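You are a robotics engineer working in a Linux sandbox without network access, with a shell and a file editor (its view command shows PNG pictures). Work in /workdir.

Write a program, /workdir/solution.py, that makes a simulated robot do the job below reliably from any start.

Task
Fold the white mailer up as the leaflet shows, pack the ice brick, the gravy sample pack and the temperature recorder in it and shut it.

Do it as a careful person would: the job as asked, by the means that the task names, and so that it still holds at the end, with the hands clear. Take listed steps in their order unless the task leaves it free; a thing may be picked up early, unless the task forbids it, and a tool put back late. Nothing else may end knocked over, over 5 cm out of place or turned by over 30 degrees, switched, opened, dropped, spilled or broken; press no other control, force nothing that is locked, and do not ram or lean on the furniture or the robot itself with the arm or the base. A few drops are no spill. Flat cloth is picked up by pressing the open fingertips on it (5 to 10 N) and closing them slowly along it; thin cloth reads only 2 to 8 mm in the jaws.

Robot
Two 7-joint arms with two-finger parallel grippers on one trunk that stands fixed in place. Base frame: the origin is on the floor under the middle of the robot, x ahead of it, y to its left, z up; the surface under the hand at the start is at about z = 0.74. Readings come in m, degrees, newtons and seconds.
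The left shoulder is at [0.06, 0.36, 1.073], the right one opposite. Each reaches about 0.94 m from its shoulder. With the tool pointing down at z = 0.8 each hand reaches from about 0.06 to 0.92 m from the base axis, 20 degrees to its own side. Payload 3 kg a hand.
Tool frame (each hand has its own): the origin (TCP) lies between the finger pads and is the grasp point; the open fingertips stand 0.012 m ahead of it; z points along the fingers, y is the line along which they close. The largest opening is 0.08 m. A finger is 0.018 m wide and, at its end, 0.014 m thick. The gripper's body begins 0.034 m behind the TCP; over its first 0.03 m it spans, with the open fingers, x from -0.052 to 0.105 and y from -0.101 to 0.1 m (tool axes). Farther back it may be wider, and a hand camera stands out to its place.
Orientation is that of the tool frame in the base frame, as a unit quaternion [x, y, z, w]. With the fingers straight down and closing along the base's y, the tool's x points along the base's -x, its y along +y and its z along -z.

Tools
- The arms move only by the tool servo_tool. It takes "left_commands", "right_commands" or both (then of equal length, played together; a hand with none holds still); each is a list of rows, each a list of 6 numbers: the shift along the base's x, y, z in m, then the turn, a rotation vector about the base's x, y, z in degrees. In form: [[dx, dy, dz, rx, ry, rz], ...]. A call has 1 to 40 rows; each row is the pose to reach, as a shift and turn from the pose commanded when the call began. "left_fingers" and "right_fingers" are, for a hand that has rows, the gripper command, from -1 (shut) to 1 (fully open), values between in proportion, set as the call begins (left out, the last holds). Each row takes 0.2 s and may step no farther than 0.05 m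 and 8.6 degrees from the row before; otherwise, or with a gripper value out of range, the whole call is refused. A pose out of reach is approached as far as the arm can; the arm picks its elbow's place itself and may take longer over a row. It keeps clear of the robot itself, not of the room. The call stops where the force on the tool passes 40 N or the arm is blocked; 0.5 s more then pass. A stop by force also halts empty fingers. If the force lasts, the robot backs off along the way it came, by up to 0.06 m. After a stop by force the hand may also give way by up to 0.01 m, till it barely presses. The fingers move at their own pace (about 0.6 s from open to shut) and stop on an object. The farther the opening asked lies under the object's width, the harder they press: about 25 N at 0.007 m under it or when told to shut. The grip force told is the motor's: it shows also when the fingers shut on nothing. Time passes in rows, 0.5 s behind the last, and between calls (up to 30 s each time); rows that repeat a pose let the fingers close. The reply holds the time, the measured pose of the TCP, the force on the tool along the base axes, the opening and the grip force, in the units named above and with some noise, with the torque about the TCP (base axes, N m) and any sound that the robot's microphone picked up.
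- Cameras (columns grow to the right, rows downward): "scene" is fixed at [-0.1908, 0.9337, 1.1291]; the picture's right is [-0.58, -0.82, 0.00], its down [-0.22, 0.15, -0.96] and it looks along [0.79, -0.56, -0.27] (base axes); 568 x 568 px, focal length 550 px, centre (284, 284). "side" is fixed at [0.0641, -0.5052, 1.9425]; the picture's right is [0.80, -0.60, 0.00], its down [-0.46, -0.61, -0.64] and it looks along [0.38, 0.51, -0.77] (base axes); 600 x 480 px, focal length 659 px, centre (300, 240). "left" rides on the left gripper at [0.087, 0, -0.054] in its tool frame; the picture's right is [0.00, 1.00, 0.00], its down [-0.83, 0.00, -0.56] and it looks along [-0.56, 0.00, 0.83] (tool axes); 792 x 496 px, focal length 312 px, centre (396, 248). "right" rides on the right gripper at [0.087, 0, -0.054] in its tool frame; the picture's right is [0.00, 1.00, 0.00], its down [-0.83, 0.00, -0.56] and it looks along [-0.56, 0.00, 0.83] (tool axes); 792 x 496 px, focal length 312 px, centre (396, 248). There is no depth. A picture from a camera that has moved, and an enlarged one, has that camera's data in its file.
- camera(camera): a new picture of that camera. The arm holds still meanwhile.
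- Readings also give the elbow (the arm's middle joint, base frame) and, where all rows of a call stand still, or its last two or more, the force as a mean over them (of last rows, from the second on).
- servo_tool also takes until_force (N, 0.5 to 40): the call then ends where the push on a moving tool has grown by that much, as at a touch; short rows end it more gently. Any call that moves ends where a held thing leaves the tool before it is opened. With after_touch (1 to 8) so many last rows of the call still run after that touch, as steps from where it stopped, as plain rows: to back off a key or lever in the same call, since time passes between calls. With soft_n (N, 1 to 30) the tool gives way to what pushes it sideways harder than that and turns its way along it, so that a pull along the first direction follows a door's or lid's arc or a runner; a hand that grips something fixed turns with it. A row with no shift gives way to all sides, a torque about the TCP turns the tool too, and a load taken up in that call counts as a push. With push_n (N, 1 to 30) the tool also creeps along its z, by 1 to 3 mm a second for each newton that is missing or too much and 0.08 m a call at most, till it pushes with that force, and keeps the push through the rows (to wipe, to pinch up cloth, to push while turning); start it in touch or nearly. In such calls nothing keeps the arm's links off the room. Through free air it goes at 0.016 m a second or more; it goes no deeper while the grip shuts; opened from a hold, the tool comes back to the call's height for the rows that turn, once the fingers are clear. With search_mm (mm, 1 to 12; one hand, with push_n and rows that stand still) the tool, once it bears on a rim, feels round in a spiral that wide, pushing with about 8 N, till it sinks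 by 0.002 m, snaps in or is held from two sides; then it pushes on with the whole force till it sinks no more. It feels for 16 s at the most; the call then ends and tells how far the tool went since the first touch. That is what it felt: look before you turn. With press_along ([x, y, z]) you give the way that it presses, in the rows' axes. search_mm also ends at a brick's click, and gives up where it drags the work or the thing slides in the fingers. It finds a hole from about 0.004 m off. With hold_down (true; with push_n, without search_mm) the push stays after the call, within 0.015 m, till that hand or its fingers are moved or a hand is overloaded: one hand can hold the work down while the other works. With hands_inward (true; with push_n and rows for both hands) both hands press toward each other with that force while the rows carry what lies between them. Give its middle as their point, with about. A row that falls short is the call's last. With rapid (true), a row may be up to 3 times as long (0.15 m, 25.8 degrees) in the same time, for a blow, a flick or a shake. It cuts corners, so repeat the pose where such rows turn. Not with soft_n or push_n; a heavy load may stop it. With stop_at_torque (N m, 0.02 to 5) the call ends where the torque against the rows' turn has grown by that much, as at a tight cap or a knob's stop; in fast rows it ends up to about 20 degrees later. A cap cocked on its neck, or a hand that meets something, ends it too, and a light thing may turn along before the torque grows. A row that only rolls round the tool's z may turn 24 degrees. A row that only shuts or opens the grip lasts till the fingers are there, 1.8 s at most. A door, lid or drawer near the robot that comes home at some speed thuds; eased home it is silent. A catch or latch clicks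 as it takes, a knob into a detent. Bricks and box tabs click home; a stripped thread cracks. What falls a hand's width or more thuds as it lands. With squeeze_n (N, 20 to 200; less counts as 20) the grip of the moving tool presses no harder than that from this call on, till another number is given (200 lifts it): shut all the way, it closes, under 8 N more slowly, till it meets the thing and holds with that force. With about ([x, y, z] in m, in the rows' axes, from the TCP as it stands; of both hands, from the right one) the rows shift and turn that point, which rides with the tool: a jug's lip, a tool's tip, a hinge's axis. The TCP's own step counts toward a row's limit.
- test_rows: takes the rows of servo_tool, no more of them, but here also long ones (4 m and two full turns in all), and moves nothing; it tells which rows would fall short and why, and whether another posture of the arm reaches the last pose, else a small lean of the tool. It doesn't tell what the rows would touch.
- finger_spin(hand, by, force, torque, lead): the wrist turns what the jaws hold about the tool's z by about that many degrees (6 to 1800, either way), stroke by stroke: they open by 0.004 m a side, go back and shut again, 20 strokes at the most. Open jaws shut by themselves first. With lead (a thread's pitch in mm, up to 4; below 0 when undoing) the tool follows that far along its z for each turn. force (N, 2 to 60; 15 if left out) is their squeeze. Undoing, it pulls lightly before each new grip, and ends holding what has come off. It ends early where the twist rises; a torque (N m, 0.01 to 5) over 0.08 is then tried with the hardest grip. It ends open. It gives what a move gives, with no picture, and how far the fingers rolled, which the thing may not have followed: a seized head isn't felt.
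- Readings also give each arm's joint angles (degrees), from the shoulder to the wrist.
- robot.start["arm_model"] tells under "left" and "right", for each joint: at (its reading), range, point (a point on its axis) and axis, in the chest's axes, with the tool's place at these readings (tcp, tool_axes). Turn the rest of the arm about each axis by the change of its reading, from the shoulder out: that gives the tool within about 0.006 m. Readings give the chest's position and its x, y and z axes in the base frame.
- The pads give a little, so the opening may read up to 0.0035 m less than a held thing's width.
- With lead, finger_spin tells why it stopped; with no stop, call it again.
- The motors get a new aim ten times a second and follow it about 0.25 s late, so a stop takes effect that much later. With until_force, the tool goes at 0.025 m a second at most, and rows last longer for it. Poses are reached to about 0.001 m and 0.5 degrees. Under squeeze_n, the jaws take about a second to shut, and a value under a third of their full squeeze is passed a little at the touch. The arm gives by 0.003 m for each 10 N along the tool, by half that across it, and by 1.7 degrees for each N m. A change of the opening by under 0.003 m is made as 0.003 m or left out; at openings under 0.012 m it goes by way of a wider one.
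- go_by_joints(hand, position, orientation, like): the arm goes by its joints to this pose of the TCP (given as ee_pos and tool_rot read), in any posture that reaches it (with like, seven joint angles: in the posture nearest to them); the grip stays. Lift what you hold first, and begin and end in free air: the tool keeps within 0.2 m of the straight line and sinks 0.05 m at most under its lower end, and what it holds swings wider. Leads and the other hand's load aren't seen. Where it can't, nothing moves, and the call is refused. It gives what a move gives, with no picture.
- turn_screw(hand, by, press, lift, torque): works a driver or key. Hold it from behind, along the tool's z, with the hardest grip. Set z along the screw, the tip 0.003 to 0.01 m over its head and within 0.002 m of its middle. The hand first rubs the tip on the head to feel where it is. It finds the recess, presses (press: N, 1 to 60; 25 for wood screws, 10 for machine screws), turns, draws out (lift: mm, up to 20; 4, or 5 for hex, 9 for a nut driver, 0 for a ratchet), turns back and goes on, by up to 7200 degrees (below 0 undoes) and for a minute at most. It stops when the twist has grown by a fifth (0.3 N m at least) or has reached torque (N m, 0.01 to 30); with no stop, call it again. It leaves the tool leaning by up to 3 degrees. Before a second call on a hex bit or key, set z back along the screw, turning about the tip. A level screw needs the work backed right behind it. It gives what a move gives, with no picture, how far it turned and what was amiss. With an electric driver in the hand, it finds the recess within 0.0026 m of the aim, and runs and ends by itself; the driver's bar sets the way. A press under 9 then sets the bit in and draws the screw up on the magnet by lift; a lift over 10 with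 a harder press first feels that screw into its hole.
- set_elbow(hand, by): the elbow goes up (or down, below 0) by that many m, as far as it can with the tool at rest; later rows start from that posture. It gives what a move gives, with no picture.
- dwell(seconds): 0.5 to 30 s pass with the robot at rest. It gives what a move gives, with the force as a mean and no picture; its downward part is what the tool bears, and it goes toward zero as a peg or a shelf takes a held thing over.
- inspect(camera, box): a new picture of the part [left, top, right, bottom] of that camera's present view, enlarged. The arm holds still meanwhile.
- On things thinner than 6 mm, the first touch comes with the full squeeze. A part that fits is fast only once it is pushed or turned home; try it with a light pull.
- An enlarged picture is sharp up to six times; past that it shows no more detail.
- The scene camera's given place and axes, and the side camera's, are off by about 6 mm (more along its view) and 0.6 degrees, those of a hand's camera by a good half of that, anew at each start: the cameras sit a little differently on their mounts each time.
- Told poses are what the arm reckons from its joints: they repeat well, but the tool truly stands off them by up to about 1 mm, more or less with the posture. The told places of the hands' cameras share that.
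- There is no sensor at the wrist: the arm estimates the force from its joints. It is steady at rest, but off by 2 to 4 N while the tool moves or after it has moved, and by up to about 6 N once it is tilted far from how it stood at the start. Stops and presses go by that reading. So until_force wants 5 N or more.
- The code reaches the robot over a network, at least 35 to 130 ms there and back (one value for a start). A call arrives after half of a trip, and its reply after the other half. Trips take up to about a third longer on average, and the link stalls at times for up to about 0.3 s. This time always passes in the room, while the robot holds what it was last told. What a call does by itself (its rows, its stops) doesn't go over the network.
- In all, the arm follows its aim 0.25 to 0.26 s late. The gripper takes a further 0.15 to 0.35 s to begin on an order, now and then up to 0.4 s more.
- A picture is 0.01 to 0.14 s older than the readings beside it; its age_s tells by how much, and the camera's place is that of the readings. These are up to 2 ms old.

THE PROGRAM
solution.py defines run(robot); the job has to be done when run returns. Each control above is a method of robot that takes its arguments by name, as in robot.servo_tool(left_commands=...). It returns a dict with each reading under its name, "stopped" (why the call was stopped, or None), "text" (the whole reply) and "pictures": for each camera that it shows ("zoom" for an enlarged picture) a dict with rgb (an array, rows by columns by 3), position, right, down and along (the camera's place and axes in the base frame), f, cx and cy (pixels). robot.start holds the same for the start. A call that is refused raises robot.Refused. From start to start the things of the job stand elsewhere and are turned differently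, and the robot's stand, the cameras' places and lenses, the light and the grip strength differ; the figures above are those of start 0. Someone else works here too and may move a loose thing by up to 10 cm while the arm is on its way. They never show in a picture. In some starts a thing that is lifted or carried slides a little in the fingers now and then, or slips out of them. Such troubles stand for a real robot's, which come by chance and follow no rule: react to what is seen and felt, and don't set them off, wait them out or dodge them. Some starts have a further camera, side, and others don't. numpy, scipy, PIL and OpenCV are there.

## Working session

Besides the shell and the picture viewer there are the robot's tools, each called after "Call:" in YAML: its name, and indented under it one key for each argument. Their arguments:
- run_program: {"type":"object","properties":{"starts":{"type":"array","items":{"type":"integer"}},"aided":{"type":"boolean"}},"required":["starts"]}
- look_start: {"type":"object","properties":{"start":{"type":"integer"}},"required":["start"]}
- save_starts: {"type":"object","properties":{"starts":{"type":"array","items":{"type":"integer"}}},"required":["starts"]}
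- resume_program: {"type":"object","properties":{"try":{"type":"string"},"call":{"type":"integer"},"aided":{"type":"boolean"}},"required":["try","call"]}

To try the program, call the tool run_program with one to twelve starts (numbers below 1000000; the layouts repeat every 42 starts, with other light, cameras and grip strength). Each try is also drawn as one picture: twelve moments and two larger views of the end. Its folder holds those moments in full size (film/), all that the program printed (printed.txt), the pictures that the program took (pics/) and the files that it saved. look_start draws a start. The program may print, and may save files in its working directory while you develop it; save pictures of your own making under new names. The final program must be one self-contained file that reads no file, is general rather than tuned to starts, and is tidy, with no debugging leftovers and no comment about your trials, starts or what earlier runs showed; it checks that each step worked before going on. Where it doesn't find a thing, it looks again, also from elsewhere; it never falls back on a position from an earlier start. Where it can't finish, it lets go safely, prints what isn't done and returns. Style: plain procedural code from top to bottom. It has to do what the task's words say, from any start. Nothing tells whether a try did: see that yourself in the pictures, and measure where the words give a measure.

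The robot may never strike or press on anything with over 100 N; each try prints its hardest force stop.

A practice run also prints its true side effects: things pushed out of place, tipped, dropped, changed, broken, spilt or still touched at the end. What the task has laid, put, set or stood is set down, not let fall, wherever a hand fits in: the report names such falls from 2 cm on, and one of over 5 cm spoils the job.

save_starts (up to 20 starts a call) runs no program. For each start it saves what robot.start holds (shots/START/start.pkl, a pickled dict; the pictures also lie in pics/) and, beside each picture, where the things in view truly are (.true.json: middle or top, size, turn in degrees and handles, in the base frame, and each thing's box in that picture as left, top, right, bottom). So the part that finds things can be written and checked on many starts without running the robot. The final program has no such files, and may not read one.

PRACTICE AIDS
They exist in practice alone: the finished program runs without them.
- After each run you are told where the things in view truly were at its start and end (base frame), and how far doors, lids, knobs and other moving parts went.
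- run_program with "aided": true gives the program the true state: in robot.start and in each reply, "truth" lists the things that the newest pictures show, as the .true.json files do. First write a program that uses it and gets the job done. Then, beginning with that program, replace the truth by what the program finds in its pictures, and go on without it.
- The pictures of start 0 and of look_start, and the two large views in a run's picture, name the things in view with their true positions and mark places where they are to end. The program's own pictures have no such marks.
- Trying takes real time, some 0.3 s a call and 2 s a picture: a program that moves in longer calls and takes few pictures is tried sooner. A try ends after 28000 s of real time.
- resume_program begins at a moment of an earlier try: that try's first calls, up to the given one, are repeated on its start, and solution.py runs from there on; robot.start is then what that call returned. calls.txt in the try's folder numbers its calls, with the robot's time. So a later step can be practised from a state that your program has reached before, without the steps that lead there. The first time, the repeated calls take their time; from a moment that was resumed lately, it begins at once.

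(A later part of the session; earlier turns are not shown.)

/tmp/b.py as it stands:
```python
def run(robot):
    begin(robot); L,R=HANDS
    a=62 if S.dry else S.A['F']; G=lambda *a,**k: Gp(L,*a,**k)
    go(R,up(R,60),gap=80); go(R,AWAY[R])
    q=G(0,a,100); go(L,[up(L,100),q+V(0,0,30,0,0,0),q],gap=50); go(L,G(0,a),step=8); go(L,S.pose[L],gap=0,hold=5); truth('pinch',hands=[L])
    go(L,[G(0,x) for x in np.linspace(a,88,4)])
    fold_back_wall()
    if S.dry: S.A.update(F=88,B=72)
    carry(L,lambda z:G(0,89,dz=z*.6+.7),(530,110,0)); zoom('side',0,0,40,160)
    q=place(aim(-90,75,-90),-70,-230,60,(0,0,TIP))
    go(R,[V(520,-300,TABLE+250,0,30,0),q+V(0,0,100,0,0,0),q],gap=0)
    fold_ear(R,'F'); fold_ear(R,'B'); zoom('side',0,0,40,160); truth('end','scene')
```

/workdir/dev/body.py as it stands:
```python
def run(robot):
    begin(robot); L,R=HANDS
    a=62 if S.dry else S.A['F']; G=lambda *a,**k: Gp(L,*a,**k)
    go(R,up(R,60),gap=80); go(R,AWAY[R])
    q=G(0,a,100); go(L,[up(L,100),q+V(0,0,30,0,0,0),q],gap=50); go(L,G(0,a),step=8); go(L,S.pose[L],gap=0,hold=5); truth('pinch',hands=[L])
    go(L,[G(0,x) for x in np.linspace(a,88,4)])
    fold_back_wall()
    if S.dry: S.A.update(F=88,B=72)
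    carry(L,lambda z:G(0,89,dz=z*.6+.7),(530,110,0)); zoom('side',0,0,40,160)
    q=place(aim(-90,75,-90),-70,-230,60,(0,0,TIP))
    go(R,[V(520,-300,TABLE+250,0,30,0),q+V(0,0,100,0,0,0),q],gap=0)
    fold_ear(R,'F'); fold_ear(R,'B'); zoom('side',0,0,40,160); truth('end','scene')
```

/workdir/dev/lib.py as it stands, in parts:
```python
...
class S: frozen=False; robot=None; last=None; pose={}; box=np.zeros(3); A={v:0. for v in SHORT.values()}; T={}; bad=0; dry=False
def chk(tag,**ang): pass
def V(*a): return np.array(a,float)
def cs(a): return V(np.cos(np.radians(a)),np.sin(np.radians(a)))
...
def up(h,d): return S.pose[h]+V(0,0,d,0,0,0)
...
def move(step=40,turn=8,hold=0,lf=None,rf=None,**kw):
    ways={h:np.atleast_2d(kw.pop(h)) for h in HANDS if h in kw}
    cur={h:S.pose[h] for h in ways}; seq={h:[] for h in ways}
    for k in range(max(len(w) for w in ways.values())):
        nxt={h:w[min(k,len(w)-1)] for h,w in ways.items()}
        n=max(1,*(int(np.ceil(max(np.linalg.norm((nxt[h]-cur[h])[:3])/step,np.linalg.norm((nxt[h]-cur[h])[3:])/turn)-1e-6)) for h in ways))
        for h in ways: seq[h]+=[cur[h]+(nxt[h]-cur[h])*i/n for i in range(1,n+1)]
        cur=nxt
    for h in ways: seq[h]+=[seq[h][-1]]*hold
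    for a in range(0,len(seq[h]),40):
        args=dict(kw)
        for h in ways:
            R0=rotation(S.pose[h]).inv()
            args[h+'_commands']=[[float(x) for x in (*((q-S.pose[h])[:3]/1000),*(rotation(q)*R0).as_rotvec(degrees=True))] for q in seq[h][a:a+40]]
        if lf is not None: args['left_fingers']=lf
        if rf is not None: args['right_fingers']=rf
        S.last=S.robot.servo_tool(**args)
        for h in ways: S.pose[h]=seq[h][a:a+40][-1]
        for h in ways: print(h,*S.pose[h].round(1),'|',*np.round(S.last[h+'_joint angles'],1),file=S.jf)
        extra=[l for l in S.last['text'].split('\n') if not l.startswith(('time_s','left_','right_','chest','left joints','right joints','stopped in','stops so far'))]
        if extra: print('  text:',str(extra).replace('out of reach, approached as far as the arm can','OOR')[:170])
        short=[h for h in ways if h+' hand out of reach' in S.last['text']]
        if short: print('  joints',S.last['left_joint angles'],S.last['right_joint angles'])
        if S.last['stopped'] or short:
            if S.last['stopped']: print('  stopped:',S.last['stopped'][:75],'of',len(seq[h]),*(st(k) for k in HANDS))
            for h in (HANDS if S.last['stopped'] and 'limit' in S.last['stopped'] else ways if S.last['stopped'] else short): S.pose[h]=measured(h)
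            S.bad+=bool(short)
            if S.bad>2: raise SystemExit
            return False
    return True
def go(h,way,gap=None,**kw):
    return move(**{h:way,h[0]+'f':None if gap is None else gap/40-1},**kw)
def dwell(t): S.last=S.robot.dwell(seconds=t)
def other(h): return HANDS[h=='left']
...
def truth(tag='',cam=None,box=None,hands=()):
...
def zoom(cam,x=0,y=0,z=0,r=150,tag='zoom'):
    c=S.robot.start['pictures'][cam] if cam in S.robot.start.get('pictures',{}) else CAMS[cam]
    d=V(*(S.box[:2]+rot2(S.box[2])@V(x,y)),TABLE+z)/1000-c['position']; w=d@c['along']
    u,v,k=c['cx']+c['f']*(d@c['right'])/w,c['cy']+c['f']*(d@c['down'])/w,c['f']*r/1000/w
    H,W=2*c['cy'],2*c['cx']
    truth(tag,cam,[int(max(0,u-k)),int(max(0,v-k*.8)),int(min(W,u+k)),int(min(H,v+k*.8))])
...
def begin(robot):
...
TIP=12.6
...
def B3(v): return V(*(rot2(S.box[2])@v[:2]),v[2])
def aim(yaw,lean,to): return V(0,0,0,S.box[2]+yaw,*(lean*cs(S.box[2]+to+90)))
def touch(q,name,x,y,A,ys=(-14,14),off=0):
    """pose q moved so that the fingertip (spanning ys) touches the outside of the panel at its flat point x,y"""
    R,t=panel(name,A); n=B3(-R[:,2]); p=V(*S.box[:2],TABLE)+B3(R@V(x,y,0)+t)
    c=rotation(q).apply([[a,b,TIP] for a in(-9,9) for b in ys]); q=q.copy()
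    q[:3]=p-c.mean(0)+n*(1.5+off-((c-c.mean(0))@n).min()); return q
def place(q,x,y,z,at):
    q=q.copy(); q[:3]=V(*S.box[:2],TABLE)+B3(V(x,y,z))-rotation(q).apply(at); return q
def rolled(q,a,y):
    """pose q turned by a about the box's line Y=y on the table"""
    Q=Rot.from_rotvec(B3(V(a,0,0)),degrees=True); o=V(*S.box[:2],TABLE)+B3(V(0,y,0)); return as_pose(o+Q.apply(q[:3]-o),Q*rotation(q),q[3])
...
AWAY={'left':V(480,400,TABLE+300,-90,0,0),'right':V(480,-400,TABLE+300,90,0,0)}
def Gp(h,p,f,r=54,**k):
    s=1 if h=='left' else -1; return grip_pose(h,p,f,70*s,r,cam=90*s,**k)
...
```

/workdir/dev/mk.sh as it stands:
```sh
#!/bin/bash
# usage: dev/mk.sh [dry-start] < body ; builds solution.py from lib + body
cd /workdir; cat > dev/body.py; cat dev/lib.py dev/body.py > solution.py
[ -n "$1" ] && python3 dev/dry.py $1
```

```bash
cd /workdir; python3 -c "
from PIL import Image
i=Image.open('runs/051_start3/film.png'); i.crop((640,600,1280,1000)).save('pics/b.png')"
```

```text
(no output)
```

View /workdir/pics/b.png

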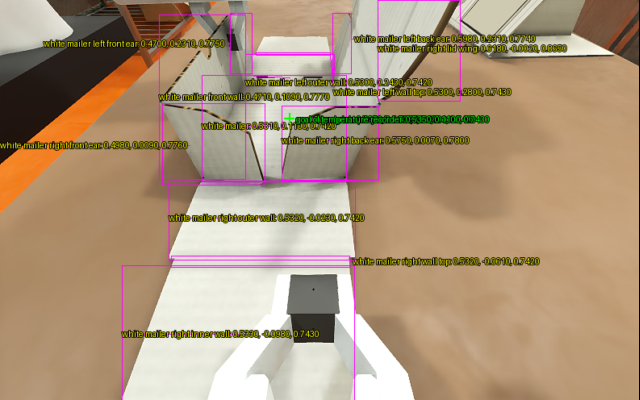

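```bash
cd /workdir
cat >> dev/lib.py <<'EOF'
def raise_side(h,hold,X=-5):
    k=1 if h=='left' else -1; q=aim(0,38,90*k); o=other(h)
    E=lambda u,z: place(q,X,k*u,z,(0,40*k,TIP))
    C=lambda a: E(*(V(98.3,1.5)+122*cs(a)+1.5*cs(a-90)))
    move(**{h:[E(262,60),E(262,20)],o:[rolled(hold,k*a,-98*k) for a in(3,6)],h[0]+'f':1},step=20); go(h,E(262,15),step=3); truth('tilted'); chk('t')
    go(h,E(221,15),step=8); truth('under',hands=[h])
    move(**{h:[C(a) for a in(14,21,28)],o:[rolled(hold,k*a,-98*k) for a in(4,2,0)]},step=15); truth('28')
    go(h,[C(a) for a in np.linspace(28,60,6)],step=15); truth('60')
    go(h,[C(a) for a in np.linspace(60,90,6)],step=12,hold=2); truth('90',hands=[h]); chk('90',**{'LR'[k<0]+'o':90})
    dwell(6)
    go(h,[C(a) for a in np.linspace(85,40,7)]+[E(250,80)],step=15); truth('rest',h)
def roll_side(h,X=-5,g=44):
    k=1 if h=='left' else -1; n='LR'[k<0]
    def I(o,s,rho,lean,off=0):
        A={n+'o':o,n+'t':s/2,n+'i':s/2}
        return touch(aim(0,lean,90*k),n+'i',X,k*(173.8+rho),A,ys=(-k*g/2,-k*(g/2+14)),off=off)
    O=lambda lean,z,g,u=100.3: place(aim(0,lean,90*k),X,k*u,z,(0,k*g/2,TIP))
    go(h,[I(45,0,42,45,25),I(45,0,42,45,5)],gap=g,step=20); chk('pre',**{n+'o':48})
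    go(h,[I(o,0,42,45) for o in np.linspace(45,90,7)],step=15); truth('o90')
    for s0,s in((0,45),(45,90)):
        go(h,[I(90,x,np.interp(x,[0,90],[42,39]),np.interp(x,[0,90],[45,30])) for x in np.linspace(s0,s,5)],step=10,hold=1); truth(s,hands=[h]); chk(s,**{n+'o':90,n+'t':s/2,n+'i':s/2})
    for lean,z in((30,54),(15,43),(0,30)):
        go(h,O(lean,z,g),step=5,turn=4,hold=1); truth(f'z{z}',hands=[h])
    for gg in (36,28,21,14,0):
        go(h,O(0,30,max(gg,10)),gap=gg,step=2,hold=3); truth(f'g{gg}',hands=[h])
    dwell(3); go(h,O(0,30,10),gap=30,hold=3); truth('open'); go(h,up(h,70),step=15); truth('off',h)
EOF
dev/mk.sh 3 <<'EOF'
def run(robot):
    begin(robot); L,R=HANDS
    S.box=V(531,110,0); S.frozen=True; hold=Gp(L,0,89,dz=.7)
    if S.dry: S.A.update(F=88,B=76,RFe=77,RBe=73); go(R,AWAY[R]); go(L,hold,gap=0); go(R,[V(520,-300,TABLE+250,0,30,0),place(aim(-90,75,-90),20,-200,60,(0,0,TIP))])
    go(R,[up(R,100),place(aim(0,38,-90),-5,-262,130,(0,-40,TIP))],gap=80)
    raise_side(R,hold); roll_side(R)
    zoom('side',0,0,40,160); truth('end','scene')
EOF
```

```text
  chk 90 right tip-1/Ri:0
  chk 45 right tip1/Ri:1
  chk 90 right tip-1/Ro:-0 tip1/Ri:1 tip-1/RFe:-5
!! if S.dry: S.A.update(F=88,B=76,RFe=77,RBe=73); go( {'left j6': (15, 'row 11 [ 10.  18.  11. 146. -15.  15. -55.]')}
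!! raise_side(R,hold); roll_side(R) {'left j6': (12, 'row 5 [ -1.  18.  21. 148.  -5.  12. -67.]'), 'right table': (2, 'body'), 'arm': (6, 'j6/j6 row 3/5'), 'hand': (12, 'body2/aux row 3/5')}
dry done 25 calls
```

```bash
cd /workdir; python3 - <<'EOF'
s=open('dev/lib.py').read()
s=s.replace("go(h,[I(45,0,42,45,25),I(45,0,42,45,5)],gap=g,step=20)","go(h,[I(45,0,42,35,6)+V(*B3(V(0,30*k,0)),0,0,0),I(45,0,42,35,6)],gap=g,step=20)")
s=s.replace("go(h,[I(o,0,42,45) for o in np.linspace(45,90,7)]","go(h,[I(o,0,42,35+(o-45)/4.5) for o in np.linspace(45,90,7)]")
s=s.replace("E(250,80)]","E(250,70)]")
open('dev/lib.py','w').write(s)
EOF
cp dev/body.py /tmp/b.py; dev/mk.sh 3 < /tmp/b.py
```

```text
  chk 90 right tip-1/Ri:0
  chk pre right fin1/Ri:2
  chk 45 right tip1/Ri:1
  chk 90 right tip-1/Ro:-0 tip1/Ri:1 tip-1/RFe:-5
!! if S.dry: S.A.update(F=88,B=76,RFe=77,RBe=73); go( {'left j6': (15, 'row 11 [ 10.  18.  11. 146. -15.  15. -55.]')}
!! raise_side(R,hold); roll_side(R) {'left j6': (12, 'row 5 [ -1.  18.  21. 148.  -5.  12. -67.]'), 'arm': (6, 'j6/j6 row 3/5'), 'hand': (12, 'body2/aux row 3/5')}
dry done 25 calls
```

Call:
resume_program:
  try: "051_start3"
  call: 60
  aided: true

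```text
start 3: the program ran to its end; ended at 258 s after 30 calls; force stops 10, the hardest at 48 N; side effects: sample box front is still touched; picture: runs/052_start3/film.png
truly, at the start (base frame, m): white mailer middle [0.541, 0.143, 0.741], turned -26.0 degrees; ice brick middle [0.419, -0.265, 0.748], turned 35.0 degrees; white mailer inside top [0.543, 0.146, 0.743], turned -26.0 degrees; gravy sample pack middle [0.68, -0.27, 0.748], turned -150.0 degrees; temperature recorder middle [0.562, -0.197, 0.748], turned 64.0 degrees; white mailer right back ear middle [0.691, 0.173, 0.741], turned to 0.0 degrees (shut 90.0, open 0.0); white mailer back wall middle [0.582, 0.227, 0.741], turned to -0.0 degrees (shut 90.0, open 0.0); white mailer right lid wing middle [0.723, 0.261, 0.741], turned to 0.0 degrees (shut 90.0, open 0.0); white mailer right outer wall middle [0.661, 0.085, 0.741], turned to -0.0 degrees (shut 90.0, open 0.0); white mailer lid middle [0.622, 0.31, 0.741], turned to -0.0 degrees (shut 90.0, open 0.0); white mailer right wall top middle [0.695, 0.069, 0.741], turned to 0.0 degrees (shut 90.0, open 0.0); white mailer right inner wall middle [0.729, 0.052, 0.741], turned to 0.0 degrees (shut 90.0, open 0.0); white mailer right front ear middle [0.61, 0.007, 0.741], turned to -0.0 degrees (shut 90.0, open 0.0); white mailer left back ear middle [0.472, 0.279, 0.741], turned to 0.0 degrees (shut 90.0, open 0.0); white mailer front wall middle [0.501, 0.059, 0.741], turned to 0.0 degrees (shut 90.0, open 0.0); white mailer tuck flap middle [0.66, 0.389, 0.741], turned to -0.0 degrees (shut 90.0, open 0.0)
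truly, at the end (base frame, m): white mailer middle [0.536, 0.111, 0.743], turned -89.0 degrees; ice brick middle [0.419, -0.265, 0.748], turned 35.0 degrees; white mailer inside top [0.54, 0.111, 0.744], turned -89.0 degrees; gravy sample pack middle [0.68, -0.27, 0.748], turned -150.0 degrees; temperature recorder middle [0.562, -0.197, 0.748], turned 64.0 degrees; white mailer left front ear middle [0.474, 0.231, 0.778], turned to 0.0 degrees (shut 90.0, open 0.0); white mailer front wall middle [0.476, 0.11, 0.777], turned to 88.4 degrees (shut 90.0, open 0.0); white mailer left outer wall middle [0.533, 0.244, 0.744], turned to 0.3 degrees (shut 90.0, open 0.0); white mailer right inner wall middle [0.538, -0.028, 0.816], turned to 37.9 degrees (shut 90.0, open 0.0); white mailer right lid wing middle [0.635, -0.001, 0.862], turned to 10.9 degrees (shut 90.0, open 0.0); white mailer left wall top middle [0.533, 0.282, 0.745], turned to 1.1 degrees (shut 90.0, open 0.0); white mailer right front ear middle [0.504, 0.012, 0.776], turned to 82.7 degrees (shut 90.0, open 0.0); white mailer right back ear middle [0.584, 0.009, 0.781], turned to 72.7 degrees (shut 90.0, open 0.0); white mailer lid middle [0.638, 0.112, 0.861], turned to 0.1 degrees (shut 90.0, open 0.0); white mailer right wall top middle [0.538, -0.045, 0.784], turned to 48.0 degrees (shut 90.0, open 0.0); white mailer left back ear middle [0.604, 0.234, 0.775], turned to 0.2 degrees (shut 90.0, open 0.0)
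truly, parts that move: white mailer right back ear turns from 90 (shut) to 0 (open) degrees: 0 at the start, 0 to 125.8 on the way, 72.7 at the end; white mailer back wall turns from 90 (shut) to 0 (open) degrees: -0 at the start, -0 to 138.5 on the way, 69.8 at the end; white mailer right lid wing turns from 90 (shut) to 0 (open) degrees: 0 at the start, 0 to 10.9 on the way, 10.9 at the end; white mailer right outer wall turns from 90 (shut) to 0 (open) degrees: -0 at the start, -0.1 to 84.5 on the way, 71.1 at the end; white mailer lid turns from 90 (shut) to 0 (open) degrees: -0 at the start, -0 to 4.3 on the way, 0.1 at the end; white mailer right wall top turns from 90 (shut) to 0 (open) degrees: 0 at the start, 0 to 83 on the way, 48 at the end; white mailer right inner wall turns from 90 (shut) to 0 (open) degrees: 0 at the start, 0 to 60.7 on the way, 37.9 at the end; white mailer right front ear turns from 90 (shut) to 0 (open) degrees: -0 at the start, -0 to 132.4 on the way, 82.7 at the end
```

```bash
cd /workdir; d=$(ls -d runs/*|tail -1); cat $d/log.txt; ls $d/pics
```

```text
[begin]  M(531,110,2) th0 tilt0 F=88 RBe=73 Rw=11 RFe=77 B=76
[tilted]  d(1,0,14) th1 tilt5 F=88 Lo=2 Lt=3 RFe=77 B=76 RBe=73
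[under]  d(1,0,14) th1 tilt5 F=88 Lo=2 RFe=77 RBe=73 Lt=3 B=76 r box[  -4.5 -198.4   48.9] e[ 0.5 -1.2 -0.7] F[0.3 1.7 1.1] g79.8
[28]  d(1,-1,3) th0 tilt1 Ri=7 Rt=8 F=88 Ro=23 RFe=78 RBe=73 Rw=11 B=76
[60]  d(1,-1,2) th0 tilt0 Ri=7 F=88 Rt=8 Rw=11 Ro=53 RFe=85 RBe=75 B=74
[90]  d(1,-1,2) th0 tilt0 Ri=6 F=88 Rt=7 Rw=11 Ro=84 RFe=89 RBe=87 r box[ -4.4 -76.8 157.6] e[ 0.6 -0.8 -0.5] F[-0.6  0.5  0.3] g79.8
[rest]  d(0,-1,2) th0 tilt0 F=88 Ro=43 RBe=73 RFe=84 B=71
[o90]  d(1,-1,2) th0 tilt0 Ri=40 Rt=28 F=88 Ro=56 RFe=86 RBe=75 Rw=11
[45]  d(1,0,2) th1 tilt0 Ri=36 Rt=38 Ro=70 RFe=88 F=88 RBe=81 Rw=11 r box[  -4.1 -101.1  103.4] e[ 0.9 -1.5  4.2] F[-1.9 -2.4 11.1] g43.2
  stopped: stopped in row 6 (right hand): the force on the tool passed its limit at 45 of 6 l box[-59.   72.5  56.9] e[0.8 2.5 0.7] F[ 0.   2.8 -1.2] g2.5 r box[ -1.4 -90.5  98.2] e[ 3.6 -4.4 21.7] F[-1.  -2.   5.3] g43.7
[90]  d(2,3,2) th1 tilt0 Ri=17 Rt=75 Ro=70 RFe=88 F=89 RBe=81 Rw=11 B=70 r box[ -1.4 -90.5  98.2] e[0. 0. 0.] F[-1.  -2.   5.3] g43.7
  stopped: stopped in row 6 (right hand): the force on the tool passed its limit at 44 of 6 l box[-58.3  73.3  57.6] e[0.7 0.8 0.7] F[1.3 2.6 0. ] g2.5 r box[  0.2 -92.8  96.1] e[ 5.2 -5.3 20.2] F[ 0.8 -2.   4.9] g43.9
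[z54]  d(3,4,2) th2 tilt1 Ri=10 Rt=82 Ro=64 RFe=87 F=89 RBe=78 Rw=11 B=70 r box[  0.2 -92.8  96.1] e[0. 0. 0.] F[ 0.8 -2.   4.9] g43.9
  stopped: stopped in row 7 (right hand): the force on the tool passed its limit at 48 of 9 l box[-58.1  74.2  57.2] e[ 0.2  0.9 -0.4] F[ 0.9 -0.3 -2.1] g2.5 r box[  0.9 -86.1  92.4] e[ 5.9 -3.8 31.5] F[-0.4  1.2  5.7] g43.9
[z43]  d(3,5,2) th1 tilt0 Ri=14 Rt=83 Ro=65 RFe=87 RBe=79 F=89 Rw=11 B=69 r box[  0.9 -86.1  92.4] e[0. 0. 0.] F[-0.4  1.2  5.7] g43.9
  stopped: stopped in row 6 (right hand): the force on the tool passed its limit at 46 of 12 l box[-58.1  73.6  56.5] e[ 0.  -0.6 -0.7] F[ 0.4 -1.2 -1.8] g2.5 r box[  1.8 -78.   92.2] e[ 6.8  0.3 49.6] F[-1.4  2.1  5.9] g43.9
[z30]  d(3,4,2) th1 tilt0 Ri=23 Rt=75 Ro=70 RFe=88 RBe=88 F=89 Rw=11 B=69 r box[  1.8 -78.   92.2] e[0. 0. 0.] F[-1.4  2.1  5.9] g43.9
  stopped: stopped in row 13 (right hand): the force on the tool passed its limit at 4 of 29 l box[-57.5  74.   56.5] e[0.6 0.4 0. ] F[ 2.7 -2.9 -2.6] g2.5 r box[  2.7 -75.2  90.8] e[ 7.7  7.1 48.2] F[0.8 2.7 7.9] g36.1
[g36]  d(4,4,2) th1 tilt0 Ri=29 Rt=70 Ro=74 RFe=88 RBe=94 F=89 Rw=11 B=69 r box[  2.7 -75.2  90.8] e[0. 0. 0.] F[0.8 2.7 7.9] g36.1
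  stopped: stopped in row 13 (right hand): the force on the tool passed its limit at 4 of 29 l box[-57.6  74.3  56.4] e[-0.1  0.3 -0.1] F[ 0.2  0.1 -0.5] g2.5 r box[  2.6 -74.   90.4] e[ 7.6 12.3 47.8] F[-2.7  3.   5.9] g28.5
[g28]  d(3,4,2) th1 tilt0 Ri=42 Rt=59 Ro=73 RFe=88 RBe=90 F=89 Rw=11 B=69 r box[  2.6 -74.   90.4] e[0. 0. 0.] F[-2.7  3.   5.9] g28.5
  stopped: stopped in row 13 (right hand): the force on the tool passed its limit at 4 of 29 l box[-57.5  74.2  56.3] e[ 0.1 -0.1 -0.1] F[-0.5 -0.4  0.5] g2.5 r box[  3.2 -75.1  90.3] e[ 8.2 14.7 47.7] F[-2.   1.3  6.5] g21.6
[g21]  d(4,4,2) th1 tilt0 Ri=54 Rt=50 Ro=71 RFe=88 RBe=85 F=89 Rw=11 B=70 r box[  3.2 -75.1  90.3] e[0. 0. 0.] F[-2.   1.3  6.5] g21.6
  stopped: stopped in row 13 (right hand): the force on the tool passed its limit at 4 of 29 l box[-57.4  73.1  56.5] e[ 0.1 -1.1  0.2] F[ 0.4 -1.  -2.5] g2.5 r box[  3.3 -72.9  90.5] e[ 8.3 20.4 47.9] F[-2.1  1.1  8.6] g13.8
[g14]  d(4,4,2) th1 tilt0 Ri=59 Rt=46 Ro=70 RFe=88 RBe=84 F=89 Rw=11 B=70 r box[  3.3 -72.9  90.5] e[0. 0. 0.] F[-2.1  1.1  8.6] g13.8
  stopped: stopped in row 13 (right hand): the force on the tool passed its limit at 4 of 30 l box[-57.1  71.4  57.6] e[ 0.3 -1.7  1.1] F[ 1.5 -3.  -3.3] g2.5 r box[  3.5 -71.6  90.5] e[ 8.5 23.7 47.9] F[-2.9  2.5  8.9] g0.9
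[g0]  d(4,2,3) th1 tilt1 Ri=60 Rt=45 Ro=70 RFe=88 RBe=85 F=89 Rw=11 B=70 r box[  3.5 -71.6  90.5] e[0. 0. 0.] F[-2.9  2.5  8.9] g0.9
  stopped: stopped in row 2 (right hand): the force on the tool passed its limit at 40 of 5 l box[-56.6  70.8  57.6] e[ 0.5 -0.6  0. ] F[ 0.7 -0.5 -1.6] g2.5 r box[  3.8 -71.8  90.2] e[ 8.8 23.5 47.6] F[-3.2  2.7  7.1] g30.4
[open]  d(4,2,3) th1 tilt1 Ri=61 Rt=45 Ro=71 RFe=88 RBe=89 F=89 Rw=11 B=70
[off]  d(5,1,3) th1 tilt1 F=88 Ri=38 Rw=11 RFe=83 RBe=73 Rt=48
[zoom]  d(5,1,3) th1 tilt1 F=88 Ri=38 Rw=11 RFe=83 RBe=73 Rt=48
[end]  d(5,1,3) th1 tilt1 F=88 Ri=38 Rw=11 RFe=83 RBe=73 Rt=48
086_scene.json
086_scene.png
087_side.json
087_side.png
099_right.json
099_right.png
117_right.json
117_right.png
118_zoom.json
118_zoom.png
119_scene.json
119_scene.png
```

```bash
cd /workdir
python3 - <<'EOF'
s=open('dev/lib.py').read()
i=s.index("    dwell(6)\n    go(h,[C(a) for a in np.linspace(85,40,7)]")
s=s[:i]+'''    D=lambda s: place(aim(0,38+s*.2,90*k),X,k*(98.3-50*np.sin(np.radians(s))+2),72+50*np.cos(np.radians(s))+s*.08,(0,40*k,TIP))
    go(h,[D(s) for s in np.linspace(0,60,6)],step=12,hold=2); truth('bent',hands=[h])
    dwell(4)
    go(h,[D(30),D(0),E(130,128),E(175,135),E(240,135)],step=15); truth('rest',h)
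def roll_side(h,X=-5,g=46):
    k=1 if h=='left' else -1; n='LR'[k<0]
    O=lambda lean,z,g,u=100.3: place(aim(0,lean,90*k),X,k*u,z,(0,k*g/2,TIP))
    go(h,[O(52,90,g,250),O(52,46,g,225)],gap=g,step=20); chk('pre',**{n+'o':45,n+'t':20,n+'i':20})
    for u,z in((170,46),(135,50),(115,54),(100.3,56)):
        go(h,O(52,z,g,u),step=10,hold=1); truth(f'u{u}',hands=[h])
    for lean,z in((40,55),(28,52),(15,43),(0,31)):
        if not go(h,O(lean,z,g),step=5,turn=4,hold=1): return
        truth(f'z{z}',hands=[h])
    truth('',h)
    for gg in (37,29,22,15,0):
        if not go(h,O(0,31,max(gg,10)),gap=gg,step=2,hold=3): return
        truth(f'g{gg}',hands=[h])
    dwell(3); go(h,O(0,31,10),gap=30,hold=3); truth('open'); go(h,up(h,70),step=15); truth('off',h)
'''
open('dev/lib.py','w').write(s)
EOF
cp dev/body.py /tmp/b.py; dev/mk.sh 3 < /tmp/b.py
```

```text
  chk 90 right tip-1/Ri:0
!! if S.dry: S.A.update(F=88,B=76,RFe=77,RBe=73); go( {'left j6': (15, 'row 11 [ 10.  18.  11. 146. -15.  15. -55.]')}
!! raise_side(R,hold); roll_side(R) {'left j6': (12, 'row 5 [ -1.  18.  21. 148.  -5.  12. -67.]'), 'arm': (4, 'j6/j6 row 3/5'), 'hand': (12, 'body2/aux row 3/5')}
dry done 28 calls
```

Call:
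resume_program:
  try: "051_start3"
  call: 60
  aided: true

```text
start 3: the program ran to its end; ended at 252 s after 34 calls; force stops 0; side effects: sample box front is still touched; sample box right inner is still touched; picture: runs/053_start3/film.png
truly, at the start (base frame, m): white mailer middle [0.541, 0.143, 0.741], turned -26.0 degrees; ice brick middle [0.419, -0.265, 0.748], turned 35.0 degrees; white mailer inside top [0.543, 0.146, 0.743], turned -26.0 degrees; gravy sample pack middle [0.68, -0.27, 0.748], turned -150.0 degrees; temperature recorder middle [0.562, -0.197, 0.748], turned 64.0 degrees; white mailer right back ear middle [0.691, 0.173, 0.741], turned to 0.0 degrees (shut 90.0, open 0.0); white mailer back wall middle [0.582, 0.227, 0.741], turned to -0.0 degrees (shut 90.0, open 0.0); white mailer right lid wing middle [0.723, 0.261, 0.741], turned to 0.0 degrees (shut 90.0, open 0.0); white mailer right outer wall middle [0.661, 0.085, 0.741], turned to -0.0 degrees (shut 90.0, open 0.0); white mailer lid middle [0.622, 0.31, 0.741], turned to -0.0 degrees (shut 90.0, open 0.0); white mailer right wall top middle [0.695, 0.069, 0.741], turned to 0.0 degrees (shut 90.0, open 0.0); white mailer right inner wall middle [0.729, 0.052, 0.741], turned to 0.0 degrees (shut 90.0, open 0.0); white mailer right front ear middle [0.61, 0.007, 0.741], turned to -0.0 degrees (shut 90.0, open 0.0); white mailer left back ear middle [0.472, 0.279, 0.741], turned to 0.0 degrees (shut 90.0, open 0.0); white mailer front wall middle [0.501, 0.059, 0.741], turned to 0.0 degrees (shut 90.0, open 0.0); white mailer tuck flap middle [0.66, 0.389, 0.741], turned to -0.0 degrees (shut 90.0, open 0.0)
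truly, at the end (base frame, m): white mailer middle [0.53, 0.108, 0.742], turned -91.0 degrees; ice brick middle [0.419, -0.265, 0.748], turned 35.0 degrees; white mailer inside top [0.534, 0.108, 0.744], turned -91.0 degrees; gravy sample pack middle [0.68, -0.27, 0.748], turned -150.0 degrees; temperature recorder middle [0.562, -0.197, 0.748], turned 64.0 degrees; white mailer right wall top middle [0.53, -0.002, 0.814], turned to 31.0 degrees (shut 90.0, open 0.0); white mailer right inner wall middle [0.53, 0.033, 0.816], turned to 72.3 degrees (shut 90.0, open 0.0); white mailer right outer wall middle [0.529, 0.004, 0.777], turned to 78.8 degrees (shut 90.0, open 0.0); white mailer left front ear middle [0.472, 0.23, 0.775], turned to 0.0 degrees (shut 90.0, open 0.0); white mailer right front ear middle [0.496, 0.013, 0.777], turned to 88.5 degrees (shut 90.0, open 0.0); white mailer right back ear middle [0.573, 0.011, 0.782], turned to 85.5 degrees (shut 90.0, open 0.0); white mailer front wall middle [0.47, 0.109, 0.777], turned to 88.4 degrees (shut 90.0, open 0.0); white mailer left outer wall middle [0.531, 0.241, 0.742], turned to 0.7 degrees (shut 90.0, open 0.0); white mailer right lid wing middle [0.621, -0.004, 0.865], turned to 10.9 degrees (shut 90.0, open 0.0); white mailer left wall top middle [0.532, 0.279, 0.742], turned to 1.0 degrees (shut 90.0, open 0.0); white mailer back wall middle [0.6, 0.108, 0.775], turned to 73.0 degrees (shut 90.0, open 0.0)
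truly, parts that move: white mailer right back ear turns from 90 (shut) to 0 (open) degrees: 0 at the start, 0 to 99 on the way, 85.5 at the end; white mailer back wall turns from 90 (shut) to 0 (open) degrees: -0 at the start, -0 to 75.7 on the way, 73 at the end; white mailer right lid wing turns from 90 (shut) to 0 (open) degrees: 0 at the start, 0 to 10.9 on the way, 10.9 at the end; white mailer right outer wall turns from 90 (shut) to 0 (open) degrees: -0 at the start, -0 to 90.4 on the way, 78.8 at the end; white mailer lid turns from 90 (shut) to 0 (open) degrees: -0 at the start, -0 to 0.2 on the way, 0.2 at the end; white mailer right wall top turns from 90 (shut) to 0 (open) degrees: 0 at the start, 0 to 58 on the way, 31 at the end; white mailer right inner wall turns from 90 (shut) to 0 (open) degrees: 0 at the start, 0 to 111.9 on the way, 72.3 at the end; white mailer right front ear turns from 90 (shut) to 0 (open) degrees: -0 at the start, -0 to 90 on the way, 88.5 at the end
```

```bash
cd /workdir; d=$(ls -d runs/*|tail -1); tail -n +7 $d/log.txt; ls $d/pics | grep png; cat $d/calls.txt | tail -n +61 | tr '\n' ';' | sed 's/servo_tool/s/g'
```

```text
[bent]  d(1,-1,2) th0 tilt0 Ri=14 F=88 Rt=47 Ro=90 RFe=90 RBe=96 Rw=11 B=71 r box[ -4.5 -41.3 140.9] e[ 0.5 -0.4  0.4] F[-1.9 -0.1  3.9] g79.6
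[rest]  d(0,-1,2) th0 tilt0 F=88 Rt=25 B=71 Rw=11 Ro=47
[u170]  d(0,-1,2) th0 tilt0 Rt=26 Ro=62 F=88 RFe=87 RBe=78 Rw=11 r box[  -4.4 -166.4   71.6] e[ 0.6 -0.6 -0.3] F[-0.8  1.8  0.8] g46.0
[u135]  d(0,-1,2) th0 tilt0 Rt=29 Ro=82 Ri=2 RFe=89 RBe=86 F=88 Rw=11 r box[  -4.2 -131.6   75.7] e[ 0.8 -0.8 -0.2] F[-1.3  1.5  1.8] g45.8
[u115]  d(0,-1,2) th0 tilt0 Rt=32 Ri=4 Ro=90 RFe=90 RBe=92 F=88 Rw=11 r box[  -4.6 -111.5   79.8] e[ 0.4 -0.7 -0.1] F[ 0.4  1.4 -0.2] g45.8
[u100.3]  d(0,0,2) th0 tilt0 Rt=44 Ri=8 Ro=90 RFe=90 RBe=95 F=88 Rw=11 B=70 r box[ -4.9 -97.5  82.2] e[ 0.1 -1.4  0.3] F[-1.5 -0.7  1.4] g45.8
[z55]  d(1,0,2) th1 tilt0 Rt=57 Ri=12 Ro=90 RFe=90 RBe=99 F=88 Rw=11 B=70 r box[ -4.3 -91.6  80. ] e[ 0.7 -0.8  0.6] F[-1.6 -0.9  3.7] g46.0
[z52]  d(1,0,2) th1 tilt0 Rt=58 Ri=33 Ro=90 RFe=90 RBe=99 F=89 Rw=11 B=70 r box[ -3.8 -86.2  75.4] e[ 1.2 -0.3  1.5] F[-1.6 -0.1  4.2] g46.0
[z43]  d(1,0,2) th1 tilt0 Rt=42 Ri=76 Ro=90 RFe=90 RBe=94 F=89 B=70 Rw=11 r box[ -3.8 -80.6  62.7] e[1.2 0.7 1.6] F[0.3 1.5 2.2] g46.0
[z31]  d(1,0,1) th1 tilt0 Ri=100 Ro=90 Rt=32 RFe=90 RBe=92 F=89 B=70 Rw=11 r box[ -3.2 -75.7  52.3] e[1.8 1.6 8.7] F[-2.1 -0.5 16.1] g46.7
[g37]  d(1,0,2) th1 tilt0 Ri=109 Ro=89 Rt=26 RFe=90 RBe=89 F=88 B=71 Rw=11 r box[ -2.9 -78.1  51.3] e[2.1 3.7 7.7] F[-1.4  5.  14.3] g43.2
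[g29]  d(1,-2,1) th0 tilt0 Ri=112 Ro=90 Rt=26 RFe=90 RBe=89 F=88 B=71 Rw=11 r box[ -3.6 -81.2  51.5] e[1.4 4.6 7.9] F[-0.7  6.3 13.5] g39.3
[g22]  d(0,-3,1) th0 tilt0 Ri=112 Ro=90 Rt=27 RFe=90 RBe=89 F=88 B=71 Rw=11 r box[ -4.  -82.9  51.7] e[1.  6.4 8.1] F[-1.9  8.6 13. ] g38.6
[g15]  d(0,-5,2) th0 tilt0 Ri=112 Ro=90 Rt=27 RFe=90 RBe=89 F=88 B=71 Rw=11 r box[ -4.8 -84.7  51.7] e[0.2 8.1 8.1] F[-1.5 14.3 11.6] g38.2
[g0]  d(0,-7,2) th0 tilt0 Ri=112 Ro=90 Rt=28 RFe=90 RBe=89 F=88 B=72 Rw=11 r box[ -5.2 -87.   51.8] e[-0.2  8.3  8.2] F[-4.3 15.  10.7] g36.8
[open]  d(0,-3,2) th0 tilt0 Ri=111 Ro=89 Rt=30 RFe=90 RBe=89 F=88 B=73 Rw=11
  stopped: stopped in row 4 (right hand): the held thing left the tool; the commanded  of 5 l box[-59.9  70.3  56.7] e[-0.1  0.3  0.5] F[ 0.4 -2.6  1. ] g2.8 r box[ -4.8 -96.3  90.4] e[  0.2  -1.  -23.2] F[-0.7  0.7  1.7] g29.2
[off]  d(-1,-2,2) th0 tilt0 Rt=31 Ri=72 Ro=79 RFe=88 RBe=86 F=88 Rw=11 B=73
[zoom]  d(-1,-2,2) th0 tilt0 Rt=31 Ri=72 Ro=79 RFe=88 RBe=86 F=88 Rw=11 B=73
[end]  d(-1,-2,2) th-1 tilt0 Rt=31 Ri=72 Ro=79 RFe=88 RBe=86 F=88 Rw=11 B=73
087_scene.png
088_side.png
101_right.png
112_right.png
122_right.png
123_zoom.png
124_scene.png
61 198.0 s camera;62 198.1 s camera;63 201.9 s s;64 203.6 s s;65 204.6 s s;66 206.3 s s;67 207.7 s s;68 209.7 s s;69 212.8 s s;70 215.0 s s;71 219.5 s dwell;72 223.3 s s;73 223.3 s camera;74 225.3 s s;75 227.2 s s;76 228.8 s s;77 230.2 s s;78 231.3 s s;79 232.7 s s;80 234.0 s s;81 235.6 s s;82 237.1 s s;83 237.2 s camera;84 239.0 s s;85 240.5 s s;86 242.1 s s;87 243.6 s s;88 245.2 s s;89 248.7 s dwell;90 251.1 s s;91 252.2 s s;92 252.2 s camera;93 252.3 s inspect;94 252.4 s camera;
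```

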